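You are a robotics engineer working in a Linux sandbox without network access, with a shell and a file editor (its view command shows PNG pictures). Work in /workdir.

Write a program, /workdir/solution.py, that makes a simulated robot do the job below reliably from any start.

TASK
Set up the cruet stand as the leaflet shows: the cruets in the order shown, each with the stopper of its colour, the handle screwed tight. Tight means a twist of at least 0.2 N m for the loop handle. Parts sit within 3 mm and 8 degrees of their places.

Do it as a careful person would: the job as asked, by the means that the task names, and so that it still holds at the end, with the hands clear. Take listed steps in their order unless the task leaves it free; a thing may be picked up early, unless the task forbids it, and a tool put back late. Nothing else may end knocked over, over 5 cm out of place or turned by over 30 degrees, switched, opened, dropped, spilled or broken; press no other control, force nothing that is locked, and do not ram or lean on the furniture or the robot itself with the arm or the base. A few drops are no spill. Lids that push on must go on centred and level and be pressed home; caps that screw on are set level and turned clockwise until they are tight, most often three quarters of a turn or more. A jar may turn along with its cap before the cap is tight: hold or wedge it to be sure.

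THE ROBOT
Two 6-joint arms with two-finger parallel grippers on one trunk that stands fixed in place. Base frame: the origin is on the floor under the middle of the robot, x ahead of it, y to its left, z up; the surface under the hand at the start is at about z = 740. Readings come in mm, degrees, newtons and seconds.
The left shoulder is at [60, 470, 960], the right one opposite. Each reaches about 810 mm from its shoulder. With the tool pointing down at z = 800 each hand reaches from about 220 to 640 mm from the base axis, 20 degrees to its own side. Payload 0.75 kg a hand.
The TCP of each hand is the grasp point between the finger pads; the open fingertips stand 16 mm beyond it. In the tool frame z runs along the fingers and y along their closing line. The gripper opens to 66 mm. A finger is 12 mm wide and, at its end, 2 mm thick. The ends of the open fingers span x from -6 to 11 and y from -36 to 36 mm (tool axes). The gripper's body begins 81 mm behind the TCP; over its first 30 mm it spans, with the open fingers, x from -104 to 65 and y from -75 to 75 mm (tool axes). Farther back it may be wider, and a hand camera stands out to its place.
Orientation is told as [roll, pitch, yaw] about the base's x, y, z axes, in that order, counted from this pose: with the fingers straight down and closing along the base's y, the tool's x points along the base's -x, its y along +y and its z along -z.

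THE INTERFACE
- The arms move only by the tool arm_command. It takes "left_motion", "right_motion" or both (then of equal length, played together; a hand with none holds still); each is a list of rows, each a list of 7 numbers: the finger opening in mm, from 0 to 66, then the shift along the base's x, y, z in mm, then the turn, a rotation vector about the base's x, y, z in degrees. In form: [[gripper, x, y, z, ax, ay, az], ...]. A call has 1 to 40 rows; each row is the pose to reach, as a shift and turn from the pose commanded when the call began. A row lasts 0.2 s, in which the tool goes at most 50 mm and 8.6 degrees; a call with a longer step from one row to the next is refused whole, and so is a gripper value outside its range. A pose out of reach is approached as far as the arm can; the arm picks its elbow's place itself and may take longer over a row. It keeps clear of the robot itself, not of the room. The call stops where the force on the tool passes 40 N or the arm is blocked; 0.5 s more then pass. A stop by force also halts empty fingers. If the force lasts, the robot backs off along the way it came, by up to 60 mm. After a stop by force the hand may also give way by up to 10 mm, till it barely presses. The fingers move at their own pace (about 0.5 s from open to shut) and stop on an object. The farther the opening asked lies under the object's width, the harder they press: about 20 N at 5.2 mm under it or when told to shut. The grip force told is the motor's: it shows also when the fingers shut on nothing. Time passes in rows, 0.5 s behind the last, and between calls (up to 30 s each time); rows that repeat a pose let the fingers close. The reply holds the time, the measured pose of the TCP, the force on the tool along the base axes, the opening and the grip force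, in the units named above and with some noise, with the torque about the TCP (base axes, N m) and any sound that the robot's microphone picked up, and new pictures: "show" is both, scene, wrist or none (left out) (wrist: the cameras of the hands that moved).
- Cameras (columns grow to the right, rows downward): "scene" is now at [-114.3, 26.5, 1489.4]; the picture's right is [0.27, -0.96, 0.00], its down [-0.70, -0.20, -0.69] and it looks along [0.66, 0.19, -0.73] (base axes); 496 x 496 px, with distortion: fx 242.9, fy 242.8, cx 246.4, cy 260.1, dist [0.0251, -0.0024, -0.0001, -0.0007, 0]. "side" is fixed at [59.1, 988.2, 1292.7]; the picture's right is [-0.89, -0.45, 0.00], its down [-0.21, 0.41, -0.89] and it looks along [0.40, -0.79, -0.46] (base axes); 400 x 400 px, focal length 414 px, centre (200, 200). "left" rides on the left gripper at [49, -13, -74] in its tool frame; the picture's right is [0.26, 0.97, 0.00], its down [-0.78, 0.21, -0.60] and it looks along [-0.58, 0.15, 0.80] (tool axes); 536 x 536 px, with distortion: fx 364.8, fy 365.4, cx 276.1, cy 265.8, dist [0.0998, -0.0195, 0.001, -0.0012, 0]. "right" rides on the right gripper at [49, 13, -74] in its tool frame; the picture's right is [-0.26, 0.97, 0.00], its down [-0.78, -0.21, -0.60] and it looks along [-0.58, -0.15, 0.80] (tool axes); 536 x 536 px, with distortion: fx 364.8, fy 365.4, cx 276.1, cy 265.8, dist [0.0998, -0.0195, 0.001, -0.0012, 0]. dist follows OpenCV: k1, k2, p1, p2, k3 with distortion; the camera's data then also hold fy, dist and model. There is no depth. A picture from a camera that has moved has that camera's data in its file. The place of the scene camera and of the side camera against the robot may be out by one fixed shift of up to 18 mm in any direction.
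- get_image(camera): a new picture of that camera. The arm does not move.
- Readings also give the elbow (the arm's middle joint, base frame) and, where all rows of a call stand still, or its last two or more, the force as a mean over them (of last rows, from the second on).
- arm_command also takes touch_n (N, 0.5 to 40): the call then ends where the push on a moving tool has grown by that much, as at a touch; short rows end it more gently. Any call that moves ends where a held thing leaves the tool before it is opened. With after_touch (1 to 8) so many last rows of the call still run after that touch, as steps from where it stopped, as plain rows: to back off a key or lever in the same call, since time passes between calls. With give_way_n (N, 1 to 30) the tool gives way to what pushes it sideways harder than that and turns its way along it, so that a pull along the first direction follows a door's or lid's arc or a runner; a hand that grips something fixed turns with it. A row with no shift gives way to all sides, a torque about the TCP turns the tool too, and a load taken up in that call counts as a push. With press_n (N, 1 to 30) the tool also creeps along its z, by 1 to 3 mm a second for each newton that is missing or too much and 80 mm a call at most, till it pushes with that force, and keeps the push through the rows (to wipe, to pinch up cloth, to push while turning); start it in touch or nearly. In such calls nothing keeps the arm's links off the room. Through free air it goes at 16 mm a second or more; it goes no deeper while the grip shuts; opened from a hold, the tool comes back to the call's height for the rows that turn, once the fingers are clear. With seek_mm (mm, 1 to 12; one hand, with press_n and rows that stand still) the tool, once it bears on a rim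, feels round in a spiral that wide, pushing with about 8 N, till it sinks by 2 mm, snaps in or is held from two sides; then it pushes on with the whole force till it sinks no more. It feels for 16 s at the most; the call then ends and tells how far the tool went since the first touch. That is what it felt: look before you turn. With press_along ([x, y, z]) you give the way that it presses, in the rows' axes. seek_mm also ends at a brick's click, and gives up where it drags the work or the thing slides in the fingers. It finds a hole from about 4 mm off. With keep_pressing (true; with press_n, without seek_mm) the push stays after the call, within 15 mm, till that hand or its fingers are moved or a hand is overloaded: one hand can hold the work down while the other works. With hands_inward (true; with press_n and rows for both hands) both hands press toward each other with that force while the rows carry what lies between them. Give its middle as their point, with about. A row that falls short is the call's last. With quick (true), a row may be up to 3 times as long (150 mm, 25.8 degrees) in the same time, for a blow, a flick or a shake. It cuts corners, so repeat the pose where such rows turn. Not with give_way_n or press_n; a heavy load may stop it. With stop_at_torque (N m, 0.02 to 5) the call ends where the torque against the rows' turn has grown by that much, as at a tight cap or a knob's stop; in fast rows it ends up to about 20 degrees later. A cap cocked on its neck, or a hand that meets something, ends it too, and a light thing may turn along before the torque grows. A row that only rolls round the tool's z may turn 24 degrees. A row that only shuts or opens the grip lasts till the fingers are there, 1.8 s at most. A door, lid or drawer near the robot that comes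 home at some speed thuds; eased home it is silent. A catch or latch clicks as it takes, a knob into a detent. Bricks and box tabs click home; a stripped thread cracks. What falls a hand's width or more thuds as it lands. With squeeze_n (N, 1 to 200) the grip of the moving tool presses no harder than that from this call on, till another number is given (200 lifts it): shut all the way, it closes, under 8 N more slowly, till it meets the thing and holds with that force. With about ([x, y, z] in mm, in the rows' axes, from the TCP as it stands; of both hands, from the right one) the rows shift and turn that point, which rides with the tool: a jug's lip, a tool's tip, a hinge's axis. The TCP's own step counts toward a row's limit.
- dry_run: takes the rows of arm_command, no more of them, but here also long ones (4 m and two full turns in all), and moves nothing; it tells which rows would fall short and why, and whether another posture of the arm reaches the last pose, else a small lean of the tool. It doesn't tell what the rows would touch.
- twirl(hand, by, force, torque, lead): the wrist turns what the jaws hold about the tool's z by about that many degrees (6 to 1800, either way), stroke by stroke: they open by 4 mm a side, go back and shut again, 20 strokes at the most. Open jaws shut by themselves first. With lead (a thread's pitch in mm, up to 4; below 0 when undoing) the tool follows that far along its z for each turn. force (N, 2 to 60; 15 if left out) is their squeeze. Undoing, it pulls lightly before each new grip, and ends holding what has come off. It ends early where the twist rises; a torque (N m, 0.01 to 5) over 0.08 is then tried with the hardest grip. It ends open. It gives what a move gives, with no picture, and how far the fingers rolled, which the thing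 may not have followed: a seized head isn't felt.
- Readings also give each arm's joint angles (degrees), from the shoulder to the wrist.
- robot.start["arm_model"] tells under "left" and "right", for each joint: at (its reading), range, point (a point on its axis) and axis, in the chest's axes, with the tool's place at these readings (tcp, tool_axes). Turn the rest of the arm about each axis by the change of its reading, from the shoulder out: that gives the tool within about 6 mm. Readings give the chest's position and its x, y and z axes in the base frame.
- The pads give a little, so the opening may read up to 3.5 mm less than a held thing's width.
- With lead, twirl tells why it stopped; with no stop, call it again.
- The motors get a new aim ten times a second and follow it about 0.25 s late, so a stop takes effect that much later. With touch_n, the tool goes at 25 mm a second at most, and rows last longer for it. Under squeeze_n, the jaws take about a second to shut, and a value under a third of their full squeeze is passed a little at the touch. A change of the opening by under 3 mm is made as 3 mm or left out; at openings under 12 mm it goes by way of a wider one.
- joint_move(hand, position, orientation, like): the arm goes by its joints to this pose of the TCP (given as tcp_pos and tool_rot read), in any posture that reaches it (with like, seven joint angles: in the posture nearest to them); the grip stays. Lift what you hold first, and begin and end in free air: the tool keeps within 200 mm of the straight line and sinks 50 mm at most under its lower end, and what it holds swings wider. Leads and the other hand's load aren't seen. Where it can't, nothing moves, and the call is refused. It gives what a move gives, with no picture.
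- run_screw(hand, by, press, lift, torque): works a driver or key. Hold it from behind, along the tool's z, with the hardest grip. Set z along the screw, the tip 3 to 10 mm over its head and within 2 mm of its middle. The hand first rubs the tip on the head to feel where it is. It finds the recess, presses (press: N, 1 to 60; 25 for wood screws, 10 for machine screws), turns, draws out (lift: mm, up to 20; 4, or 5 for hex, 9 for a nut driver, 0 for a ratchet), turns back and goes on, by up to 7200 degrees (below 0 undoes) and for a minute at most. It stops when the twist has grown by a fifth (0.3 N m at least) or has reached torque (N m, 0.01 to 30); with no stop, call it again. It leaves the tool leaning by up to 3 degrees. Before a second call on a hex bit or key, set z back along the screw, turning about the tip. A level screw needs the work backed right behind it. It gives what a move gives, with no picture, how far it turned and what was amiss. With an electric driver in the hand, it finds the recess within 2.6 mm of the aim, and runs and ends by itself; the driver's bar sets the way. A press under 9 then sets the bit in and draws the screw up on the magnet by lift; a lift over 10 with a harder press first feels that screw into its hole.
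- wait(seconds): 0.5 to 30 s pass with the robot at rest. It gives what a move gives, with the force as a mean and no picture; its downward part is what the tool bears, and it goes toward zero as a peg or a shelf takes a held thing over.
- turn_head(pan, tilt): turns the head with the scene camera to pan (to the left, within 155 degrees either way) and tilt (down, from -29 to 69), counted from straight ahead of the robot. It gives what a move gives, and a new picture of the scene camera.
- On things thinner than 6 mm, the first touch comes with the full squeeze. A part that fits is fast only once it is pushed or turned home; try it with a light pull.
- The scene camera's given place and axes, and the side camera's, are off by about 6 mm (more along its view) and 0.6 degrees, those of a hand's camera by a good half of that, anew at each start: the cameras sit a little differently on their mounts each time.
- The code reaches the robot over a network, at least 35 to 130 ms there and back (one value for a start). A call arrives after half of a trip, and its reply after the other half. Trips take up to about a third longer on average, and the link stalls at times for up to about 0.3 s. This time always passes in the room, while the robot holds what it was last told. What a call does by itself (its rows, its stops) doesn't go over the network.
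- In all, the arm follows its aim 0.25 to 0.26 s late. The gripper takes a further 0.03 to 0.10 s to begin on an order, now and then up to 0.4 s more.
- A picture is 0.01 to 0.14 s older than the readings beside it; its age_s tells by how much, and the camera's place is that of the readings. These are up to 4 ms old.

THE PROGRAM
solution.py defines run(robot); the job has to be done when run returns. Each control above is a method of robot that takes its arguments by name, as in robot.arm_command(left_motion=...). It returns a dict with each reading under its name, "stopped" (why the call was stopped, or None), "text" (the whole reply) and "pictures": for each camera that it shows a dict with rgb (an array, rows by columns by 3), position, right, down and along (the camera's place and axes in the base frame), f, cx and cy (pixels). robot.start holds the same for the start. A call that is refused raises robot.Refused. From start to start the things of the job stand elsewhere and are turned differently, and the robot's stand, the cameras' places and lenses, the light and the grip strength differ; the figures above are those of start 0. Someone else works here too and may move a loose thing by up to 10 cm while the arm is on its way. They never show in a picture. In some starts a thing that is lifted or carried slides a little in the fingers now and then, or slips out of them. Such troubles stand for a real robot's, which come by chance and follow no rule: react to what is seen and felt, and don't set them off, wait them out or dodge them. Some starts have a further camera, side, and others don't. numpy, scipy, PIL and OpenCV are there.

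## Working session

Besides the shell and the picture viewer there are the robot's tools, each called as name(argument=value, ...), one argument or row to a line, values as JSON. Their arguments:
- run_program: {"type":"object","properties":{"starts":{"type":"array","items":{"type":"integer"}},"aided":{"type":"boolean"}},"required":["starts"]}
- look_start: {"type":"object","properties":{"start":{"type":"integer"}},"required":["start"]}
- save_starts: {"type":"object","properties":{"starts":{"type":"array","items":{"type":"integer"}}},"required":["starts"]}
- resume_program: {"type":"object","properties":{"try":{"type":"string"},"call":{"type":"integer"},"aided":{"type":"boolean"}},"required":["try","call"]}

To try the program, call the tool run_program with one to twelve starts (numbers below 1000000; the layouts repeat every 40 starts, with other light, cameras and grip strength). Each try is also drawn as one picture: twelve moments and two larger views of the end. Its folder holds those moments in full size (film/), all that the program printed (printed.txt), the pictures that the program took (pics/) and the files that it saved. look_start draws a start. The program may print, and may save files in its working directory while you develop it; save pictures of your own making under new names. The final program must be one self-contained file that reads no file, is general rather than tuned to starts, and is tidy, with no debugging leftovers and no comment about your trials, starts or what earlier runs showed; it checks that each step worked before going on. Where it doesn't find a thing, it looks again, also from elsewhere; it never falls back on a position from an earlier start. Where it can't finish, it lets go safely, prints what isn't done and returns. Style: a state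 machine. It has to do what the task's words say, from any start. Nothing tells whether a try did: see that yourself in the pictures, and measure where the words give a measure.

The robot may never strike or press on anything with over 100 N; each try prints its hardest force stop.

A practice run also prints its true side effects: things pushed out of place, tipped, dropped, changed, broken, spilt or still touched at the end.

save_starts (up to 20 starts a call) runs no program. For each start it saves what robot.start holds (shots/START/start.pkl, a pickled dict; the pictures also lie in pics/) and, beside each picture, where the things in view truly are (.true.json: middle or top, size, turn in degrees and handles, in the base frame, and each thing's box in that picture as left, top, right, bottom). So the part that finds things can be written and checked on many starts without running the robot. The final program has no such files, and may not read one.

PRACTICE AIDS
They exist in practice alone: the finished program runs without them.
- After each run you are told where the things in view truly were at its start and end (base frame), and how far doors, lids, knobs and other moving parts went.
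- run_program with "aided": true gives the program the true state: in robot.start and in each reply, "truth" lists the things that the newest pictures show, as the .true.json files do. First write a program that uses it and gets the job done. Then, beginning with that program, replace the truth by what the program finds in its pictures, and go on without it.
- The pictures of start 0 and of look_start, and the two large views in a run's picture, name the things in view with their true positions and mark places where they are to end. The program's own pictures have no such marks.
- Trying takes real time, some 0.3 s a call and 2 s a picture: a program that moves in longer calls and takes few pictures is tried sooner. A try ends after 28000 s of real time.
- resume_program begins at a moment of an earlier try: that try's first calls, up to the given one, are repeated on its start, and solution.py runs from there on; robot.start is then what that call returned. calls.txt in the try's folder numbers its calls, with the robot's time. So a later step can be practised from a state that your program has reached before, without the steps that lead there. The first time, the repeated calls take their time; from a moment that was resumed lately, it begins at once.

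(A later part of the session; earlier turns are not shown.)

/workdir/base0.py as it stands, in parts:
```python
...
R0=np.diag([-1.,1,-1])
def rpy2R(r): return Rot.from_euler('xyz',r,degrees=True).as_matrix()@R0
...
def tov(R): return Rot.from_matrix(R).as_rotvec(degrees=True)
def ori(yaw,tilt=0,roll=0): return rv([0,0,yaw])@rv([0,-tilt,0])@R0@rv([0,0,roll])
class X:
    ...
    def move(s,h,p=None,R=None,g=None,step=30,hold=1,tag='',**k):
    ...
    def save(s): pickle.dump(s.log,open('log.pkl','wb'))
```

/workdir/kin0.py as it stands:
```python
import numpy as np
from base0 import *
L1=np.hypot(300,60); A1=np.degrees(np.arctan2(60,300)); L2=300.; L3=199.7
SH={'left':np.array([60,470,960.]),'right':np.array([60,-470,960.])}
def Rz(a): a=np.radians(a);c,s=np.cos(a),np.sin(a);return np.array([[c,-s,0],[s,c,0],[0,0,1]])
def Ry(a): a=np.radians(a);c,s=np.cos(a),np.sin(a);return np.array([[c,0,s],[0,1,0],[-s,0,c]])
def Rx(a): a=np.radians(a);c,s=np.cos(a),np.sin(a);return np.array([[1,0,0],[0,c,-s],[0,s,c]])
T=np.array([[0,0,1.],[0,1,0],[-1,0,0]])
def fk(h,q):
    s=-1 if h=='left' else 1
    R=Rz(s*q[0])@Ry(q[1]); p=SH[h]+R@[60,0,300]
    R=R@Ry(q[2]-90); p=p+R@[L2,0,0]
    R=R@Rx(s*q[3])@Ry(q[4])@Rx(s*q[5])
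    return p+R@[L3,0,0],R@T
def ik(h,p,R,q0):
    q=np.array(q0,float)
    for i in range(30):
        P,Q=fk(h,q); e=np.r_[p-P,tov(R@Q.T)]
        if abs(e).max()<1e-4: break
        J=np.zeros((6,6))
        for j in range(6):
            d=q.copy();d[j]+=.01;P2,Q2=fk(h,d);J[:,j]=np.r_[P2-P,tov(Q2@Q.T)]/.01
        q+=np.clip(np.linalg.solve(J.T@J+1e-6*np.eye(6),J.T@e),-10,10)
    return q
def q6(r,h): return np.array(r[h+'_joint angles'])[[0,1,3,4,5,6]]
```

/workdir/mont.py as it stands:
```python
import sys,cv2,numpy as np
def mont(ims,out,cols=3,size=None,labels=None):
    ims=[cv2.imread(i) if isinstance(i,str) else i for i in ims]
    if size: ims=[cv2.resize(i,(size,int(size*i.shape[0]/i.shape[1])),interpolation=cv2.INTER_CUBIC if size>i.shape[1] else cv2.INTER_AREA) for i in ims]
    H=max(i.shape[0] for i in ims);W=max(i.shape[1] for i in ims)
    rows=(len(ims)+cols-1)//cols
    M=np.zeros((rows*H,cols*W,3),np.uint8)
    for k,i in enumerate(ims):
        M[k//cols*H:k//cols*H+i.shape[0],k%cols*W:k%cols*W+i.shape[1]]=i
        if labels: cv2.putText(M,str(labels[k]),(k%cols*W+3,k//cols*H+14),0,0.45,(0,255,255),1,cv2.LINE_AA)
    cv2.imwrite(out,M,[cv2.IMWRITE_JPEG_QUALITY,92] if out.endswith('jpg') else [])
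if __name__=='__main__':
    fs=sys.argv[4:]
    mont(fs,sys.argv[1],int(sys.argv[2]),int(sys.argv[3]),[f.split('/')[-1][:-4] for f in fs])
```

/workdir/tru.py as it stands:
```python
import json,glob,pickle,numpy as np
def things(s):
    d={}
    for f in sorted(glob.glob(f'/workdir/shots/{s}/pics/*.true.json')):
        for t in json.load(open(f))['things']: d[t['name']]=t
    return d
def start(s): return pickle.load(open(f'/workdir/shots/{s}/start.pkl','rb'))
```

```bash
cd /workdir; python3 -c "
from kin0 import *
np.set_printoptions(suppress=True,linewidth=170,precision=2)
D=pickle.load(open('runs/004_start1/D.pkl','rb'))
prev=None
for i,(h,tag,qc,qm,qr,F,M,t) in enumerate(D):
    if i<26 or 70<i<84 or 84<=i<108 and i%1==0:
        print(i,h[0],tag[:2],'dc',qc-prev if prev is not None else 0,'e',(qm+qr)/2-qc)
    prev=qc
"
```

```text
0 l bi dc 0 e [-0.   -1.05  0.17  0.71  0.48 -0.42]
1 l wa dc [-0.  0. -0.  0.  0. -0.] e [-0.07 -1.03  0.28  0.72  0.41 -0.44]
2 l st dc [0.3 0.3 0.3 0.6 0.6 0.6] e [-0.28 -0.97  0.3   0.67 -0.14 -0.82]
3 l st dc [0.3 0.3 0.3 0.6 0.6 0.6] e [-0.56 -0.85  0.37  1.21 -0.43 -1.24]
4 l st dc [0.3 0.3 0.3 0.6 0.6 0.6] e [-0.37 -0.89  0.4   0.76 -0.33 -0.92]
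5 l st dc [0.3 0.3 0.3 0.6 0.6 0.6] e [-0.36 -0.86  0.2   0.53 -0.19 -0.86]
6 l st dc [0.3 0.3 0.3 0.6 0.6 0.6] e [-0.59 -0.94  0.26  1.07 -0.38 -1.49]
7 l st dc [0.3 0.3 0.3 0.6 0.6 0.6] e [-0.48 -0.86  0.23  0.94 -0.39 -0.95]
8 l st dc [-0.3 -0.3 -0.3 -0.6 -0.6 -0.6] e [-0.2  -0.54  0.54  0.98  0.27 -0.51]
9 l st dc [-0.3 -0.3 -0.3 -0.6 -0.6 -0.6] e [-0.17 -0.25  0.86  0.86  0.53 -0.66]
10 l st dc [-0.3 -0.3 -0.3 -0.6 -0.6 -0.6] e [-0.16  0.03  1.09  1.18  0.08 -0.68]
11 l st dc [-0.3 -0.3 -0.3 -0.6 -0.6 -0.6] e [-0.17  0.34  0.97  1.15  0.53 -0.49]
12 l st dc [-0.3 -0.3 -0.3 -0.6 -0.6 -0.6] e [-0.17  0.58  1.14  1.19  0.41 -1.01]
13 l st dc [-0.3 -0.3 -0.3 -0.6 -0.6 -0.6] e [-0.25  0.86  1.01  1.3   0.39 -1.08]
14 l st dc [-0.3 -0.3 -0.3 -0.6 -0.6 -0.6] e [-0.19  1.14  1.11  1.35  0.16 -0.97]
15 l st dc [-0.3 -0.3 -0.3 -0.6 -0.6 -0.6] e [-0.19  1.42  0.7   1.46  0.45 -0.85]
16 l st dc [-0.3 -0.3 -0.3 -0.6 -0.6 -0.6] e [-0.18  1.64  0.6   1.41  0.54 -0.81]
17 l st dc [-0.3 -0.3 -0.3 -0.6 -0.6 -0.6] e [-0.2   1.73  0.76  1.53  0.13 -1.13]
18 l st dc [-0.3 -0.3 -0.3 -0.6 -0.6 -0.6] e [-0.15  1.68  0.55  1.25  0.63 -0.88]
19 l st dc [0.3 0.3 0.3 0.6 0.6 0.6] e [-0.48  1.35  0.22  1.23  0.3  -1.44]
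20 l st dc [0.3 0.3 0.3 0.6 0.6 0.6] e [-0.46  0.95  0.29  1.07 -0.12 -1.44]
21 l st dc [0.3 0.3 0.3 0.6 0.6 0.6] e [-0.38  0.64  0.11  0.83 -0.02 -1.4 ]
22 l st dc [0.3 0.3 0.3 0.6 0.6 0.6] e [-0.48  0.33 -0.06  1.08 -0.1  -1.28]
23 l st dc [0.3 0.3 0.3 0.6 0.6 0.6] e [-0.37  0.06  0.37  0.86 -0.37 -1.05]
24 l bi dc [  3.75  16.61 -25.19  -0.13  -1.43  -1.24] e [-0.7  -0.85  1.51  1.41 -0.14 -1.24]
25 l wa dc [ 0.  0. -0. -0.  0.  0.] e [-0.63 -0.77  1.3   1.4  -0.07 -1.21]
71 l st dc [0.3 0.3 0.3 0.6 0.6 0.6] e [-0.67 -0.63 -0.06  0.55  0.02 -1.15]
72 l ra dc [ 15.35  25.32 -38.22  -1.37  10.79  22.02] e [-0.18 -1.18  2.14  0.54 -1.32 -0.3 ]
73 l ra dc [-26.72 -21.36  29.39  16.32 -21.95 -82.86] e [-0.26  1.61 -0.67  0.86  1.47 -0.48]
74 l ra dc [ 32.6   30.76 -47.82 -15.18  37.72  50.21] e [-0.65 -0.98  1.86  0.75 -0.68 -0.96]
75 l ra dc [  5.67 -33.72  46.8    2.95 -26.8  -59.15] e [-1.02  1.47 -0.57  1.02  1.59 -1.14]
76 l ra dc [-39.76  13.79 -16.98  -3.54  15.77   4.09] e [-0.25 -0.03 -0.32  1.01  1.36 -0.84]
77 l ra dc [ 26.41 -21.44  29.02  -5.44 -24.64  39.35] e [-0.87  0.54  0.09  1.81  0.76 -2.01]
78 l ra dc [ 20.17  17.34 -20.23  15.92   3.17 -52.21] e [-0.63 -0.42 -0.08  0.83  1.54 -0.74]
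79 l ra dc [-26.99 -10.95   8.66  -9.8    5.15  43.28] e [-0.64  0.66  0.87  1.55  0.5  -1.61]
80 l ra dc [ 24.16  33.84 -50.44   0.82  29.27  12.28] e [-0.22 -0.13 -0.22  0.81  0.67 -0.22]
81 l ra dc [  4.47 -47.28  68.86 -18.07 -44.87  48.57] e [-0.5   0.49  0.03  0.84  0.22 -1.28]
82 l ra dc [-7.07 -1.95  4.61  6.49 -3.57  0.64] e [-0.11  0.36 -0.19  0.65  0.44 -1.21]
83 l ra dc [ -1.6   40.47 -60.08  12.72  45.12 -13.7 ] e [-0.11 -0.75  0.84  0.25 -0.26 -0.33]
84 r bi dc [  1.26 -10.47  27.42  -3.09 -35.46 -23.84] e [-0.85 -0.92  0.55  1.36  0.73 -1.3 ]
85 r wa dc [ 0.  0. -0. -0. -0.  0.] e [-0.84 -0.83  0.36  1.37  0.72 -1.35]
86 r st dc [0.3 0.3 0.3 0.6 0.6 0.6] e [-1.07 -1.07  0.08  1.45  0.22 -1.95]
87 r st dc [0.3 0.3 0.3 0.6 0.6 0.6] e [-0.99 -0.96 -0.09  1.61  0.3  -1.98]
88 r st dc [0.3 0.3 0.3 0.6 0.6 0.6] e [-0.76 -1.15  0.08  1.09  0.3  -1.42]
89 r st dc [0.3 0.3 0.3 0.6 0.6 0.6] e [-0.69 -1.3   0.32  0.95  0.12 -1.38]
90 r st dc [0.3 0.3 0.3 0.6 0.6 0.6] e [-0.77 -1.33  0.28  1.26  0.14 -1.76]
91 r st dc [0.3 0.3 0.3 0.6 0.6 0.6] e [-0.67 -1.35  0.19  1.    0.41 -1.56]
92 r st dc [-0.3 -0.3 -0.3 -0.6 -0.6 -0.6] e [-0.36 -0.97  0.49  1.46  0.9  -1.34]
93 r st dc [-0.3 -0.3 -0.3 -0.6 -0.6 -0.6] e [-0.35 -0.67  0.81  1.53  0.67 -1.33]
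94 r st dc [-0.3 -0.3 -0.3 -0.6 -0.6 -0.6] e [-0.18 -0.36  0.7   1.25  0.82 -0.96]
95 r st dc [-0.3 -0.3 -0.3 -0.6 -0.6 -0.6] e [-0.37 -0.04  0.67  1.52  0.72 -1.33]
96 r st dc [-0.3 -0.3 -0.3 -0.6 -0.6 -0.6] e [-0.34  0.23  0.82  1.46  0.58 -1.26]
97 r st dc [-0.3 -0.3 -0.3 -0.6 -0.6 -0.6] e [-0.49  0.56  0.87  1.87  0.51 -1.55]
98 r st dc [-0.3 -0.3 -0.3 -0.6 -0.6 -0.6] e [-0.26  0.83  0.79  1.45  0.8  -1.36]
99 r st dc [-0.3 -0.3 -0.3 -0.6 -0.6 -0.6] e [-0.26  1.08  0.77  1.82  0.62 -1.62]
100 r st dc [-0.3 -0.3 -0.3 -0.6 -0.6 -0.6] e [-0.34  1.22  0.8   1.75  0.51 -1.76]
101 r st dc [-0.3 -0.3 -0.3 -0.6 -0.6 -0.6] e [-0.26  1.13  1.02  1.7   0.61 -1.35]
102 r st dc [-0.3 -0.3 -0.3 -0.6 -0.6 -0.6] e [-0.27  1.16  1.    2.03  0.48 -1.43]
103 r st dc [0.3 0.3 0.3 0.6 0.6 0.6] e [-0.57  0.87  0.48  1.49  0.45 -1.51]
104 r st dc [0.3 0.3 0.3 0.6 0.6 0.6] e [-0.67  0.56  0.17  1.39  0.44 -1.71]
105 r st dc [0.3 0.3 0.3 0.6 0.6 0.6] e [-0.57  0.23 -0.08  1.29  0.57 -1.56]
106 r st dc [0.3 0.3 0.3 0.6 0.6 0.6] e [-0.59 -0.08  0.02  1.41  0.17 -1.71]
107 r st dc [0.3 0.3 0.3 0.6 0.6 0.6] e [-0.58 -0.38 -0.08  1.2   0.17 -1.69]
```

```bash
cd /workdir; cat >> kin0.py <<'E'
def jac(h,q):
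    P,Q=fk(h,q);J=np.zeros((6,6))
    for j in range(6):
        d=np.array(q,float);d[j]+=.01;P2,Q2=fk(h,d);J[:,j]=np.r_[P2-P,tov(Q2@Q.T)]/.01
    return J
def tau(h,q,F,M):
    J=jac(h,q); return J[:3].T@np.array(F)/1000*57.2958+J[3:].T@np.array(M)
E
cat > plot.py <<'E'
import numpy as np,cv2
def scatter(x,y,c=None,w=400,h=300,title='',line=False):
    im=np.full((h,w,3),255,np.uint8);x=np.array(x,float);y=np.array(y,float)
    x0,x1,y0,y1=x.min(),x.max()+1e-9,y.min(),y.max()+1e-9
    X=40+(x-x0)/(x1-x0)*(w-50);Y=h-20-(y-y0)/(y1-y0)*(h-40)
    cols=[(200,0,0),(0,0,220),(0,150,0),(0,0,0),(200,0,200),(0,180,220),(180,180,0)]
    for i in range(len(x)):
        cv2.circle(im,(int(X[i]),int(Y[i])),2,cols[int(c[i])%7 if c is not None else 0],-1)
        if line and i: cv2.line(im,(int(X[i-1]),int(Y[i-1])),(int(X[i]),int(Y[i])),(170,170,170))
    for t,p in((f'{x0:.2f}',(35,h-5)),(f'{x1:.2f}',(w-50,h-5)),(f'{y0:.2f}',(0,h-20)),(f'{y1:.2f}',(0,25)),(title,(80,12))):cv2.putText(im,t,p,0,.4,(0,0,0),1,cv2.LINE_AA)
    return im
E
python3 -c "
from kin0 import *
from plot import *
from mont import mont
np.set_printoptions(suppress=True,linewidth=170,precision=2)
D=pickle.load(open('runs/004_start1/D.pkl','rb'))
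ims=[]
for hh in ['left','right']:
  d=[x for x in D if x[0]==hh]
  QC=[];QM=[];TT=[]
  st=pickle.load(open('shots/1/start.pkl','rb')); print(st[hh+'_tcp_pos'],st[hh+'_tool_rot'],st[hh+'_force'])
  R_s=rpy2R(st[hh+'_tool_rot'])
  for (h,tag,qc,qm,qr,F,M,t) in d:
    p,R=fk(h,qc); R=R@R_s.T@R0; QC.append(ik(h,p,R,qc)); QM.append((qm+qr)/2); TT.append(tau(h,qm,F,M))
  E=np.array(QM)-np.array(QC);TT=np.array(TT);dq=np.diff(np.array(QM),axis=0,prepend=[QM[0]])
  for j in range(6):
    a=np.polyfit(E[:,j],TT[:,j],1);print(hh,j,a,np.std(TT[:,j]-np.polyval(a,E[:,j])))
    ims.append(scatter(E[:,j],TT[:,j],[ (dq[i,j]>0)+2*(x[1]!='step') for i,x in enumerate(d)],300,250,f'{hh} {j}'))
mont(ims,'v/a.png',6)
"
```

```text
[306.8, 177.8, 1078.3] [0.4, 0.3, -0.1] [0.2, 0.6, 0.0]
left 0 [0.36 0.04] 0.2207781686829943
left 1 [0.87 0.04] 0.8022689285658179
left 2 [ 2.1  -0.55] 1.2524215141814166
left 3 [ 0.09 -0.05] 0.12365877211656369
left 4 [ 0.06 -0.1 ] 0.9509952722264472
left 5 [0.06 0.03] 0.039777030943549
[335.1, -116.1, 1052.0] [-0.6, 0.3, 0.0] [0.0, -0.3, -0.1]
right 0 [0.63 0.14] 0.2947412937137226
right 1 [0.91 0.25] 0.7342813959960641
right 2 [ 2.49 -0.1 ] 1.0808189387374914
right 3 [ 0.17 -0.09] 0.14646324796852753
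right 4 [ 0.57 -0.52] 0.9041563285487264
right 5 [0.07 0.04] 0.045835413890039096
```

View /workdir/v/a.png

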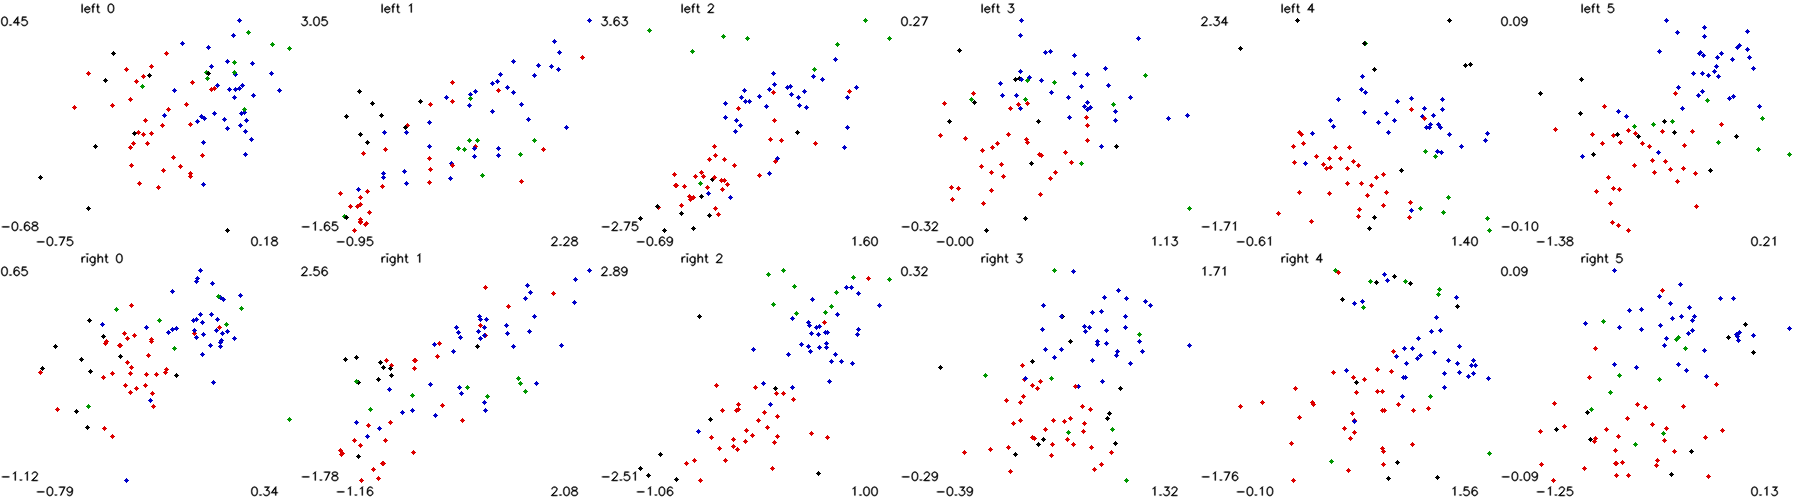

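```bash
cd /workdir; cat > cam0.py <<'E'
import numpy as np,cv2
def proj(c,P):
    P=np.atleast_2d(P)-c['position']; x=P@c['right'];y=P@c['down'];z=P@c['along'];x=x/z;y=y/z
    k=c.get('dist',np.zeros(5)); r2=x*x+y*y; f=1+k[0]*r2+k[1]*r2*r2
    xd=x*f+2*k[2]*x*y+k[3]*(r2+2*x*x); yd=y*f+k[2]*(r2+2*y*y)+2*k[3]*x*y
    return np.c_[c['f']*xd+c['cx'],c.get('fy',c['f'])*yd+c['cy']]
def circ(c,r,z,n=60):
    a=np.linspace(0,2*np.pi,n);return np.c_[c[0]+r*np.cos(a),c[1]+r*np.sin(a),0*a+z]
E
python3 -c "
from cam0 import *;from tru import *;from mont import mont
ims=[]
for s in [2,5,8]:
  st=start(s);T=things(s)
  for h in ['left','right']:
    c=st['pictures'][h];im=c['rgb'][...,::-1].copy()
    for n,t in T.items():
        r=t['size'][0]/2
        if 'cruet' in n and 'leaf' not in n or 'stopper' in n and 'block' not in n or 'frame' in n:
            P=circ(t['centre'],r,740)
            if ((P-c['position'])@c['along']).min()>100:
              cv2.polylines(im,[proj(c,P).astype(np.int32)],0,(0,255,0)); cv2.polylines(im,[proj(c,np.array([[*t['centre'][:2],740],[*t['centre'][:2],t['foot_top_z'][1]]])).astype(np.int32)],0,(0,255,255))
    ims.append(im)
mont(ims,'v/a.jpg',3)
"
```

```text
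(no output)
```

View /workdir/v/a.jpg

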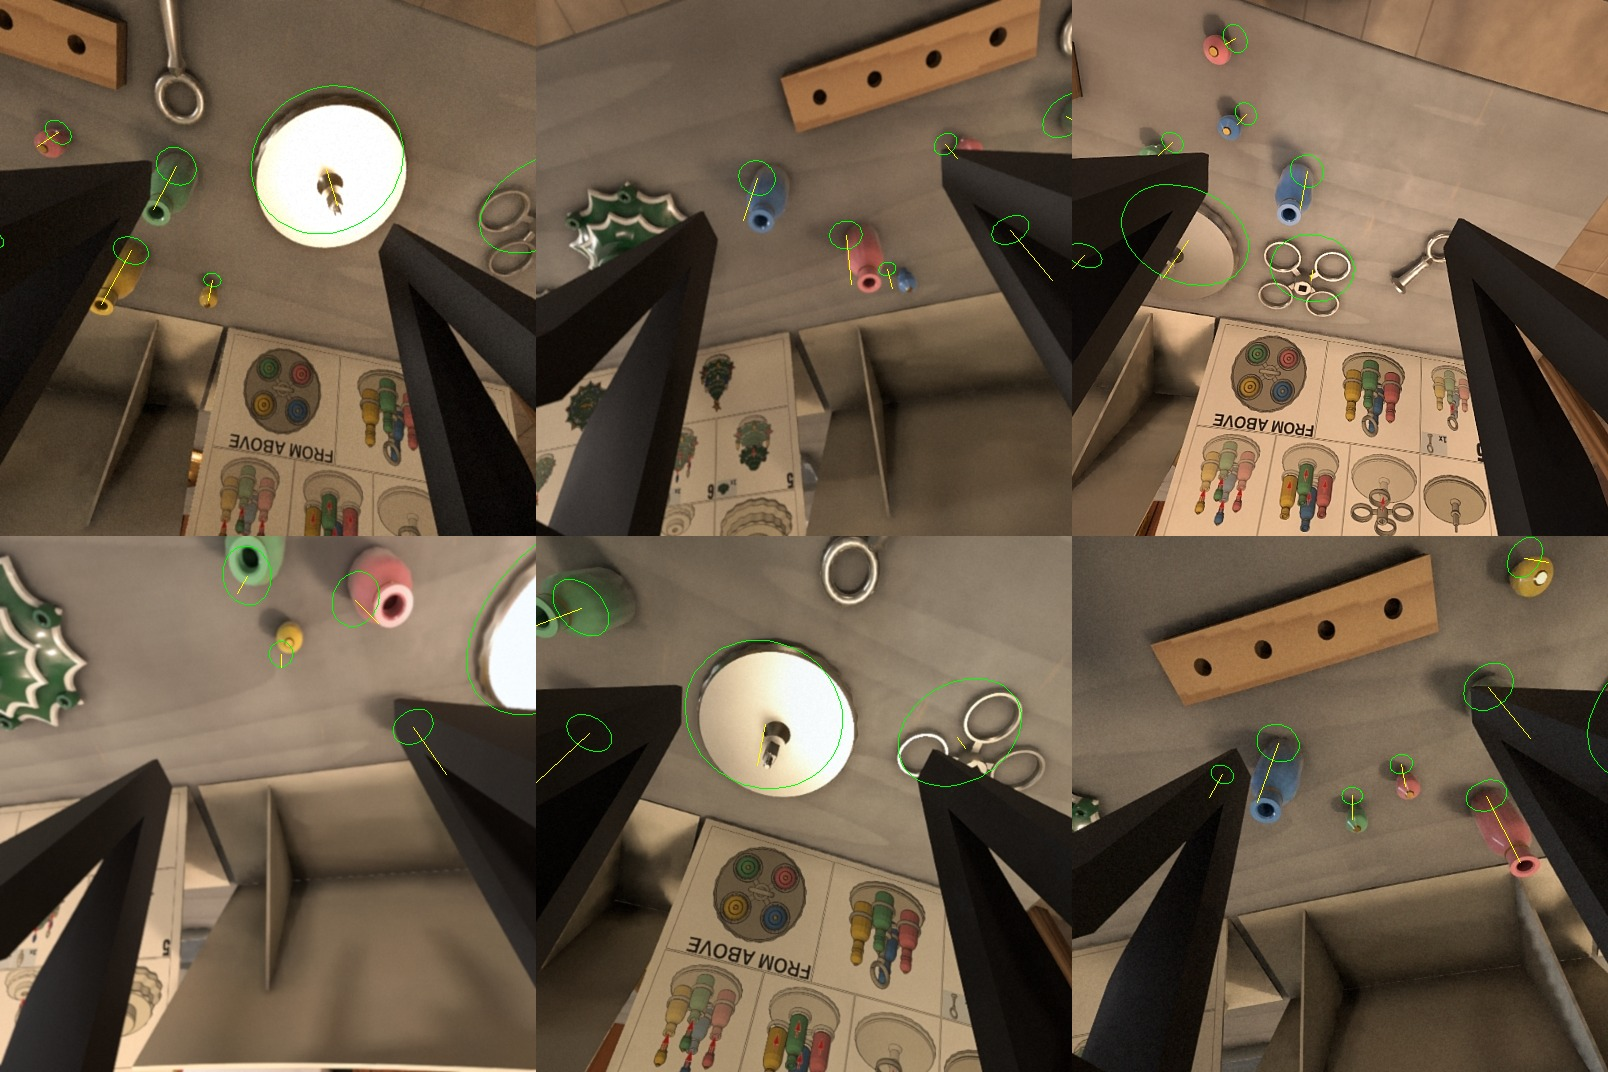

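```bash
cd /workdir; python3 -c "
from cam0 import *;from tru import *;from mont import mont
ims=[];L=[]
for s in range(40):
  st=start(s);T=things(s)
  b=T['drilled stopper block']['centre']
  if 'cruet leaflet' in T: l=T['cruet leaflet']['centre']
  elif 'candelabra leaflet' in T: l=np.array(T['candelabra leaflet']['centre'])+[0,430,0]
  elif 'large tree tier' in T: l=np.array(T['large tree tier']['centre'])+[276,770,0]
  else: l=np.array(b)+[380,455,0]
  c=st['pictures']['left']
  P=np.array([l[0]-55,l[1]-135,800.]);u=proj(c,P)[0]
  im=cv2.getRectSubPix(c['rgb'][...,::-1].copy(),(170,170),tuple(map(float,u)))
  ims.append(im[::-1,::-1].copy());L.append(s)
mont(ims,'v/a.jpg',8,labels=L)
print([ (s,things(s)['cruet leaflet']['centre'],things(s)['cruet leaflet']['yaw']) for s in range(40) if 'cruet leaflet' in things(s)])
"
```

```text
[(4, [727.0, 281.0, 873.0], -91.0), (8, [724.0, 379.0, 873.0], -90.0), (13, [724.0, 229.0, 873.0], -90.0), (15, [724.0, 229.0, 873.0], -90.0), (18, [724.0, 229.0, 873.0], -90.0), (21, [774.0, 279.0, 873.0], -90.0), (23, [724.0, 329.0, 873.0], -90.0), (27, [724.0, 229.0, 873.0], -90.0), (29, [724.0, 429.0, 873.0], -90.0), (37, [724.0, 329.0, 873.0], -90.0), (39, [715.0, 281.0, 873.0], -89.0)]
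```

View /workdir/v/a.jpg

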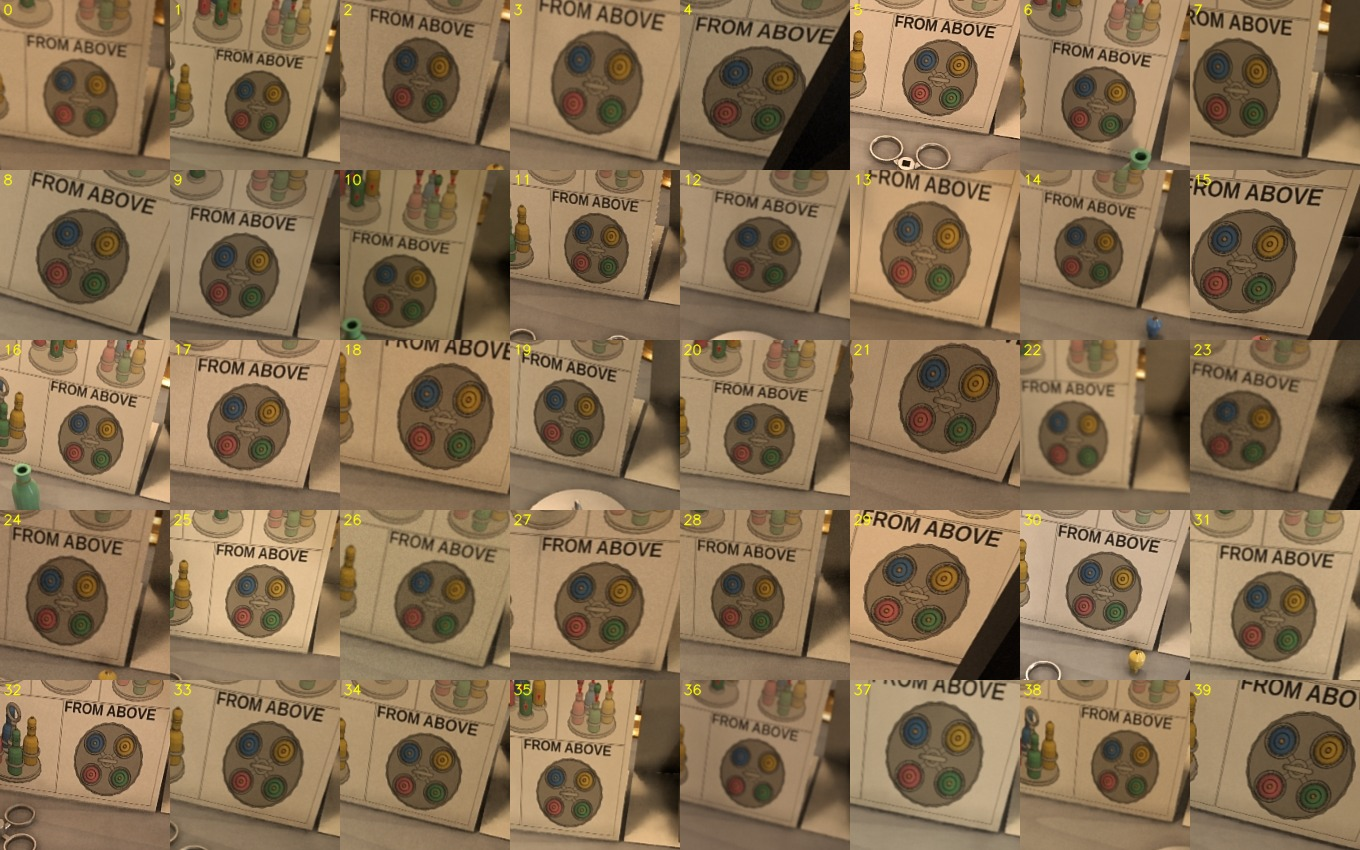

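```bash
cd /workdir
python3 -c "
from kin0 import *
from plot import *
from mont import mont
np.set_printoptions(suppress=True,linewidth=170,precision=2)
D=pickle.load(open('runs/004_start1/D.pkl','rb'))
ims=[]
for hh in ['left','right']:
  d=[x for x in D if x[0]==hh]
  for k in range(3):
    s=d[k*24:k*24+24]; E=np.array([(x[3]+x[4])/2-x[2] for x in s])
    lo=E[5:8].mean(0);hi=E[16:19].mean(0)
    print(hh,s[0][3].round(),'width',hi-lo,'mid',(hi+lo)/2)
    if hh=='left' and k<2:
      for j in range(6): ims.append(scatter([x[2][j] for x in s],[x[3][j] for x in s],None,300,220,f'{j}',True))
mont(ims,'v/a.png',6)
"
(cat base0.py; grep -v '^from base0' kin0.py) > solution.py; cat >> solution.py <<'E'
import io,contextlib
def run(robot):
  with open('out.txt','w') as f, contextlib.redirect_stdout(f):
    x=X(robot); h='left'
    x.move(h,[330,420,850],ori(0),g=0)
    x.move(h,[330,420,790])
    for k in [dict(touch_n=3),dict(touch_n=8),dict()]:
        r=x.move(h,x.p[h]+[0,0,-70 if k else -120],step=5,tag=str(k),**k); print(r['text'].split('left_tcp')[0], r['text'].split('head pan')[1])
        r=x.move(h,tag='stay',hold=2)
        for i in range(5): x.move(h,x.p[h]+[0,0,8],tag='up')
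        x.move(h,x.p[h]+[0,0,30],tag='up')
        x.p[h]=np.array(x.last['left_tcp_pos'])
        x.move(h,[330,420,790],tag='reset')
    x.move(h,[330,420,765],tag='low')
    for n in (3,10):
        r=x.move(h,hold=10,press_n=n,tag='press');print(r['text'].split('left_tcp')[0], r['text'].split('head pan')[1])
        r=x.move(h,tag='stay',hold=2)
        for i in range(5): x.move(h,x.p[h]+[0,0,8],tag='up')
    print(robot.dry_run(left_motion=[[0,100,0,100,0,0,0],[0,700,0,100,0,0,0]]))
    x.save()
E
```

```text
left [44. 16. 99. -1. 49.  4.] width [0.3  2.56 0.41 0.55 0.75 0.16] mid [-0.33  0.4   0.43  1.12  0.06 -1.02]
left [47. 33. 76.  0. 47.  2.] width [ 0.24  2.8   0.12  0.78  0.72 -0.09] mid [-0.37  0.57  1.03  1.19 -0.35 -1.16]
left [ 15.   4. 118.   1.  58.  15.] width [0.11 1.88 0.08 0.34 1.11 0.08] mid [-0.33  0.02  0.39  0.59  0.29 -0.53]
right [ 43.  17. 100.   0.  49.   3.] width [0.42 2.5  0.68 0.76 0.31 0.06] mid [-0.5  -0.08  0.6   1.45  0.38 -1.54]
right [47. 33. 75.  0. 47.  1.] width [ 0.28  2.71  0.16  0.91  1.05 -0.15] mid [-0.44  0.44  0.72  1.57  0.14 -1.65]
right [ 15.   4. 118.   1.  59.  15.] width [ 0.2   1.22  0.65  0.68  0.73 -0.13] mid [-0.5  -0.19  0.25  0.96  0.61 -0.95]
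```

run_program(
  starts=[2],
)

```text
start 2: the program ran to its end; ended at 56 s after 45 calls; force stops 1, the hardest at 51 N; side effects: none; picture: runs/005_start2/film.png
truly, at the start (base frame, mm): cruet stand middle [397.0, 223.0, 778.0], turned 166.0 degrees; ring frame middle [383.0, 454.0, 751.0], turned -137.0 degrees; pink cruet middle [506.0, -142.0, 785.0], turned -34.0 degrees; pink stopper middle [428.0, -27.0, 759.0], turned 104.0 degrees; green cruet middle [432.0, 78.0, 785.0], turned -22.0 degrees; green stopper middle [292.0, -51.0, 759.0], turned -141.0 degrees; yellow cruet middle [546.0, 38.0, 785.0], turned 92.0 degrees; yellow stopper middle [566.0, 134.0, 759.0], turned -177.0 degrees; blue cruet middle [414.0, -219.0, 785.0], turned 157.0 degrees; blue stopper middle [567.0, -102.0, 759.0], turned 133.0 degrees; loop handle middle [337.0, 66.0, 749.0], turned 103.0 degrees; drilled stopper block middle [345.0, -75.0, 752.0], turned -90.0 degrees; large tree tier middle [450.0, -390.0, 770.0], turned -79.0 degrees
truly, at the end (base frame, mm): cruet stand middle [397.0, 223.0, 778.0], turned 166.0 degrees; ring frame middle [448.0, 407.0, 751.0], turned -142.0 degrees; pink cruet middle [506.0, -142.0, 785.0], turned -34.0 degrees; pink stopper middle [428.0, -27.0, 759.0], turned 104.0 degrees; green cruet middle [432.0, 78.0, 785.0], turned -22.0 degrees; green stopper middle [292.0, -51.0, 759.0], turned -141.0 degrees; yellow cruet middle [546.0, 38.0, 785.0], turned 92.0 degrees; yellow stopper middle [566.0, 134.0, 759.0], turned -177.0 degrees; blue cruet middle [414.0, -219.0, 785.0], turned 157.0 degrees; blue stopper middle [567.0, -102.0, 759.0], turned 133.0 degrees; loop handle middle [337.0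, 66.0, 749.0], turned 103.0 degrees; drilled stopper block middle [345.0, -75.0, 752.0], turned -90.0 degrees; cruet leaflet middle [724.0, 379.0, 873.0], turned -90.0 degrees; large tree tier middle [450.0, -390.0, 770.0], turned -79.0 degrees
```

```bash
cd /workdir; cat runs/005_start2/out.txt | cut -c1-230
```

```text
1  t 3.0 cmd [330. 420. 850.] err [-3.3 -2.1  8.3] [-0.7 -0.7 -0. ] F [1.1, -0.8, 3.0] [0.07, 0.18, -0.03] w 0.0 22.8 None
2  t 4.2 cmd [330. 420. 790.] err [-2.1  0.3  9.9] [-0.8 -0.7 -0. ] F [1.5, -1.3, 3.6] [0.06, 0.2, 0.01] w 0.0 22.9 None
3 {'touch_n': 3} t 6.6 cmd [330. 420. 720.] err [-5.1  1.5 39.9] [-0.6  0.5  0.1] F [-0.4, 0.4, -5.0] [-0.03, -0.2, 0.05] w 0.0 23.0 stopped in row 9 (left hand): the force on the tool changed by as much as was asked; the commande
clock: 6.6
 , tilt: [12.4, 50.9]
stopped in row 9 (left hand): the force on the tool changed by as much as was asked; the commanded pose now lies on the row's line, as far along as the tool got
4 stay t 7.8 cmd [330. 420. 720.] err [-4.9  1.4 40. ] [-0.6  0.5  0.1] F [-0.3, 0.2, -4.6] [0.0, -0.15, 0.01] w 0.0 23.1 None
5 up t 8.8 cmd [330. 420. 728.] err [-6.2  1.1 38.6] [-0.6  0.9  0.2] F [2.2, 0.7, -4.9] [-0.01, -0.2, 0.0] w 0.0 22.7 None
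6 up t 9.8 cmd [330. 420. 736.] err [-6.2  0.9 38.8] [-0.6  0.8  0.2] F [2.9, 0.1, -5.8] [-0.08, -0.13, 0.02] w 0.0 22.9 None
7 up t 10.8 cmd [330. 420. 744.] err [-6.9  0.6 37.8] [-0.6  0.8  0.2] F [3.0, -0.7, -6.1] [-0.04, -0.2, 0.0] w 0.0 22.7 None
8 up t 11.8 cmd [330. 420. 752.] err [-8.8  1.2 36.8] [-0.5  1.2  0.1] F [-0.5, 0.0, -5.4] [-0.07, -0.19, 0.04] w 0.0 22.7 None
9 up t 12.7 cmd [330. 420. 760.] err [-8.3  0.9 35.7] [-0.5  1.3  0.1] F [-1.2, 0.2, -4.8] [-0.03, -0.16, 0.06] w 0.0 22.7 None
10 up t 13.7 cmd [330. 420. 790.] err [-9.2  1.1 37.2] [-0.5  1.2  0.1] F [-0.2, 0.6, -5.9] [-0.06, -0.2, 0.04] w 0.0 22.9 None
11 reset t 14.9 cmd [330. 420. 790.] err [ 3.2 -0.1  8. ] [-0.6  0.1  0.1] F [-4.6, 0.1, 3.5] [0.05, 0.18, -0.02] w 0.0 22.6 None
12 {'touch_n': 8} t 17.6 cmd [330. 420. 720.] err [ 7.5 -0.6 36.8] [-0.9 -0.4  0.1] F [1.7, 0.0, 3.4] [0.01, -0.01, -0.03] w 0.0 22.7 stopped in row 11 (left hand): the force on the tool changed by as much as was asked; the comman
clock: 17.6
 , tilt: [12.4, 50.9]
stopped in row 11 (left hand): the force on the tool changed by as much as was asked; the commanded pose now lies on the row's line, as far along as the tool got
13 stay t 18.9 cmd [330. 420. 720.] err [ 7.3 -0.6 36.9] [-0.8 -0.4  0.2] F [0.2, 0.5, -1.9] [-0.05, -0.2, 0.04] w 0.0 22.6 None
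14 up t 19.9 cmd [330. 420. 728.] err [ 2.8  0.  31.1] [-0.6  0.9  0.1] F [3.2, 0.1, -6.3] [-0.02, -0.17, -0.02] w 0.0 22.0 None
15 up t 20.8 cmd [330. 420. 736.] err [ 2.1 -0.3 30.5] [-0.6  1.1  0.1] F [1.1, -0.1, -5.1] [-0.05, -0.19, -0.01] w 0.0 23.0 None
16 up t 21.8 cmd [330. 420. 744.] err [ 1.9 -0.4 30.6] [-0.7  1.1  0.1] F [2.4, -1.2, -4.8] [-0.05, -0.17, 0.05] w 0.0 22.6 None
17 up t 22.8 cmd [330. 420. 752.] err [ 1.3 -0.3 29.7] [-0.6  1.2  0. ] F [0.8, -0.9, -4.9] [-0.02, -0.2, 0.02] w 0.0 22.8 None
18 up t 23.8 cmd [330. 420. 760.] err [ 1.1  0.  29.1] [-0.7  1.1 -0.1] F [1.1, -1.0, -6.0] [-0.04, -0.19, 0.05] w 0.0 22.6 None
19 up t 24.8 cmd [330. 420. 790.] err [ 1.   0.  29.5] [-0.6  1.4 -0.1] F [-0.3, 0.2, -5.6] [-0.08, -0.19, 0.04] w 0.0 23.0 None
20 reset t 25.8 cmd [330. 420. 790.] err [ 9.5  0.2 10.6] [-0.9 -0.6 -0. ] F [1.1, -0.7, 3.3] [0.05, 0.16, 0.04] w 0.0 22.8 None
21 {} t 28.7 cmd [330. 420. 670.] err [ 8.8 -1.9 87.1] [-1.2 -0.8  0.2] F [1.1, -0.9, 2.2] [0.0, -0.07, 0.04] w 0.0 0.1 stopped in row 12 (left hand): the force on the tool passed its limit at 51 N (the readings are from after the
clock: 28.7
 , tilt: [12.4, 50.9]
stops so far: 1, the hardest at 51 N
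stopped in row 12 (left hand): the force on the tool passed its limit at 51 N (the readings are from after the stop); the commanded pose is now the measured one
22 stay t 29.9 cmd [330. 420. 670.] err [ 8.9 -1.3 86.8] [-0.9 -0.8  0.3] F [0.2, -1.5, 3.4] [0.0, 0.22, 0.03] w 0.0 0.0 None
23 up t 30.9 cmd [330. 420. 678.] err [ 6.8 -0.8 81.2] [-0.7 -0.2  0.3] F [3.4, 0.5, -6.3] [-0.05, -0.18, 0.0] w 0.0 0.1 None
24 up t 31.9 cmd [330. 420. 686.] err [ 6.  -0.5 81.4] [-0.7 -0.1  0.1] F [2.3, -0.4, -6.6] [-0.05, -0.19, 0.02] w 0.0 0.1 None
25 up t 32.9 cmd [330. 420. 694.] err [ 5.8 -0.6 81.8] [-0.7 -0.1 -0. ] F [2.2, -0.6, -6.6] [-0.07, -0.17, 0.02] w 0.0 0.1 None
26 up t 33.9 cmd [330. 420. 702.] err [ 5.1 -0.4 81.7] [-0.7  0.   0. ] F [2.1, -1.0, -5.8] [-0.04, -0.18, 0.0] w 0.0 0.2 None
27 up t 34.9 cmd [330. 420. 710.] err [ 3.5 -0.4 80.6] [-0.7  0.2  0.1] F [-0.6, -0.2, -4.8] [-0.04, -0.2, 0.0] w 0.0 0.0 None
28 up t 35.8 cmd [330. 420. 740.] err [ 4.7  0.2 80. ] [-0.7  0.3  0. ] F [-0.2, -0.8, -5.9] [-0.04, -0.21, 0.02] w 0.0 0.0 None
29 reset t 37.0 cmd [330. 420. 790.] err [9.1 0.4 9.2] [-0.9 -1.7  0.1] F [1.9, -0.1, 3.8] [0.03, 0.15, -0.01] w 0.0 0.1 None
30 low t 38.0 cmd [330. 420. 765.] err [7.5 0.1 7.9] [-0.9 -1.7  0.3] F [1.6, -0.4, 2.1] [0.03, 0.16, -0.01] w 0.0 0.1 None
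31 press t 40.8 cmd [330. 420. 765.] err [ 7.3 -0.2 -3.2] [-0.9 -1.6  0.4] F [1.1, 0.1, 4.0] [0.05, 0.21, -0.07] w 0.0 0.1 None
clock: 40.8
 , tilt: [12.4, 50.9]
stops so far: 1, the hardest at 51 N
32 stay t 42.0 cmd [330. 420. 765.] err [ 7.1 -0.2 -3.4] [-0.9 -1.5  0.4] F [0.9, -0.1, 3.1] [0.03, 0.16, -0.02] w 0.0 0.1 None
33 up t 43.0 cmd [330. 420. 773.] err [  2.5   0.4 -11.6] [-0.7 -0.4  0.3] F [3.4, -0.6, -4.2] [-0.06, -0.19, 0.01] w 0.0 0.0 None
34 up t 44.0 cmd [330. 420. 781.] err [  1.8   0.3 -12.4] [-0.8 -0.3  0.2] F [3.2, -0.5, -5.4] [-0.05, -0.2, 0.02] w 0.0 0.1 None
35 up t 44.9 cmd [330. 420. 789.] err [  1.4   0.1 -12.6] [-0.7 -0.2  0.1] F [2.1, 0.1, -5.9] [-0.04, -0.21, 0.02] w 0.0 0.1 None
36 up t 46.0 cmd [330. 420. 797.] err [ -0.4   0.7 -11.9] [-0.7  0.2  0.2] F [0.2, 1.2, -5.0] [-0.03, -0.17, 0.06] w 0.0 0.0 None
37 up t 46.9 cmd [330. 420. 805.] err [ -0.9   0.8 -13.4] [-0.7  0.2  0.2] F [-1.9, 0.4, -5.9] [-0.05, -0.13, 0.04] w 0.0 0.0 None
38 press t 49.7 cmd [330. 420. 805.] err [  6.5  -0.3 -40.5] [-0.9 -1.4  0.3] F [-1.2, 0.3, 3.4] [0.06, 0.18, -0.03] w 0.0 0.0 None
clock: 49.7
 , tilt: [12.4, 50.9]
stops so far: 1, the hardest at 51 N
39 stay t 50.9 cmd [330. 420. 805.] err [  6.5  -0.3 -40.6] [-0.9 -1.4  0.3] F [-0.1, -0.5, 3.7] [0.03, 0.16, -0.02] w 0.0 0.0 None
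40 up t 51.9 cmd [330. 420. 813.] err [  1.8   0.2 -48.9] [-0.7 -0.   0.2] F [2.1, 0.2, -5.2] [-0.03, -0.2, 0.0] w 0.0 0.0 None
41 up t 52.9 cmd [330. 420. 821.] err [  0.7   0.2 -50.8] [-0.7  0.3  0.1] F [-0.8, 0.2, -5.8] [-0.05, -0.17, 0.02] w 0.0 0.1 None
42 up t 53.9 cmd [330. 420. 829.] err [  0.9   0.2 -50.7] [-0.7  0.2  0.3] F [0.2, 0.4, -6.1] [-0.03, -0.18, -0.02] w 0.0 0.1 None
43 up t 54.8 cmd [330. 420. 837.] err [  0.3   0.2 -51. ] [-0.7  0.2  0.2] F [-0.5, 0.3, -6.4] [-0.02, -0.15, 0.01] w 0.0 0.1 None
44 up t 55.8 cmd [330. 420. 845.] err [  0.8   0.1 -50.5] [-0.6  0.3  0.2] F [-0.3, 0.2, -5.6] [-0.05, -0.2, 0.01] w 0.0 0.0 None
{'stopped': None, 'text': 'left hand would fall short: row 2 (row 2: the arm is stretched; short by 385.0 mm and 0.0 degrees; no clear posture reaches the last pose from here)', 'left hand would fall short': 'row 2 (row 2: the arm
```

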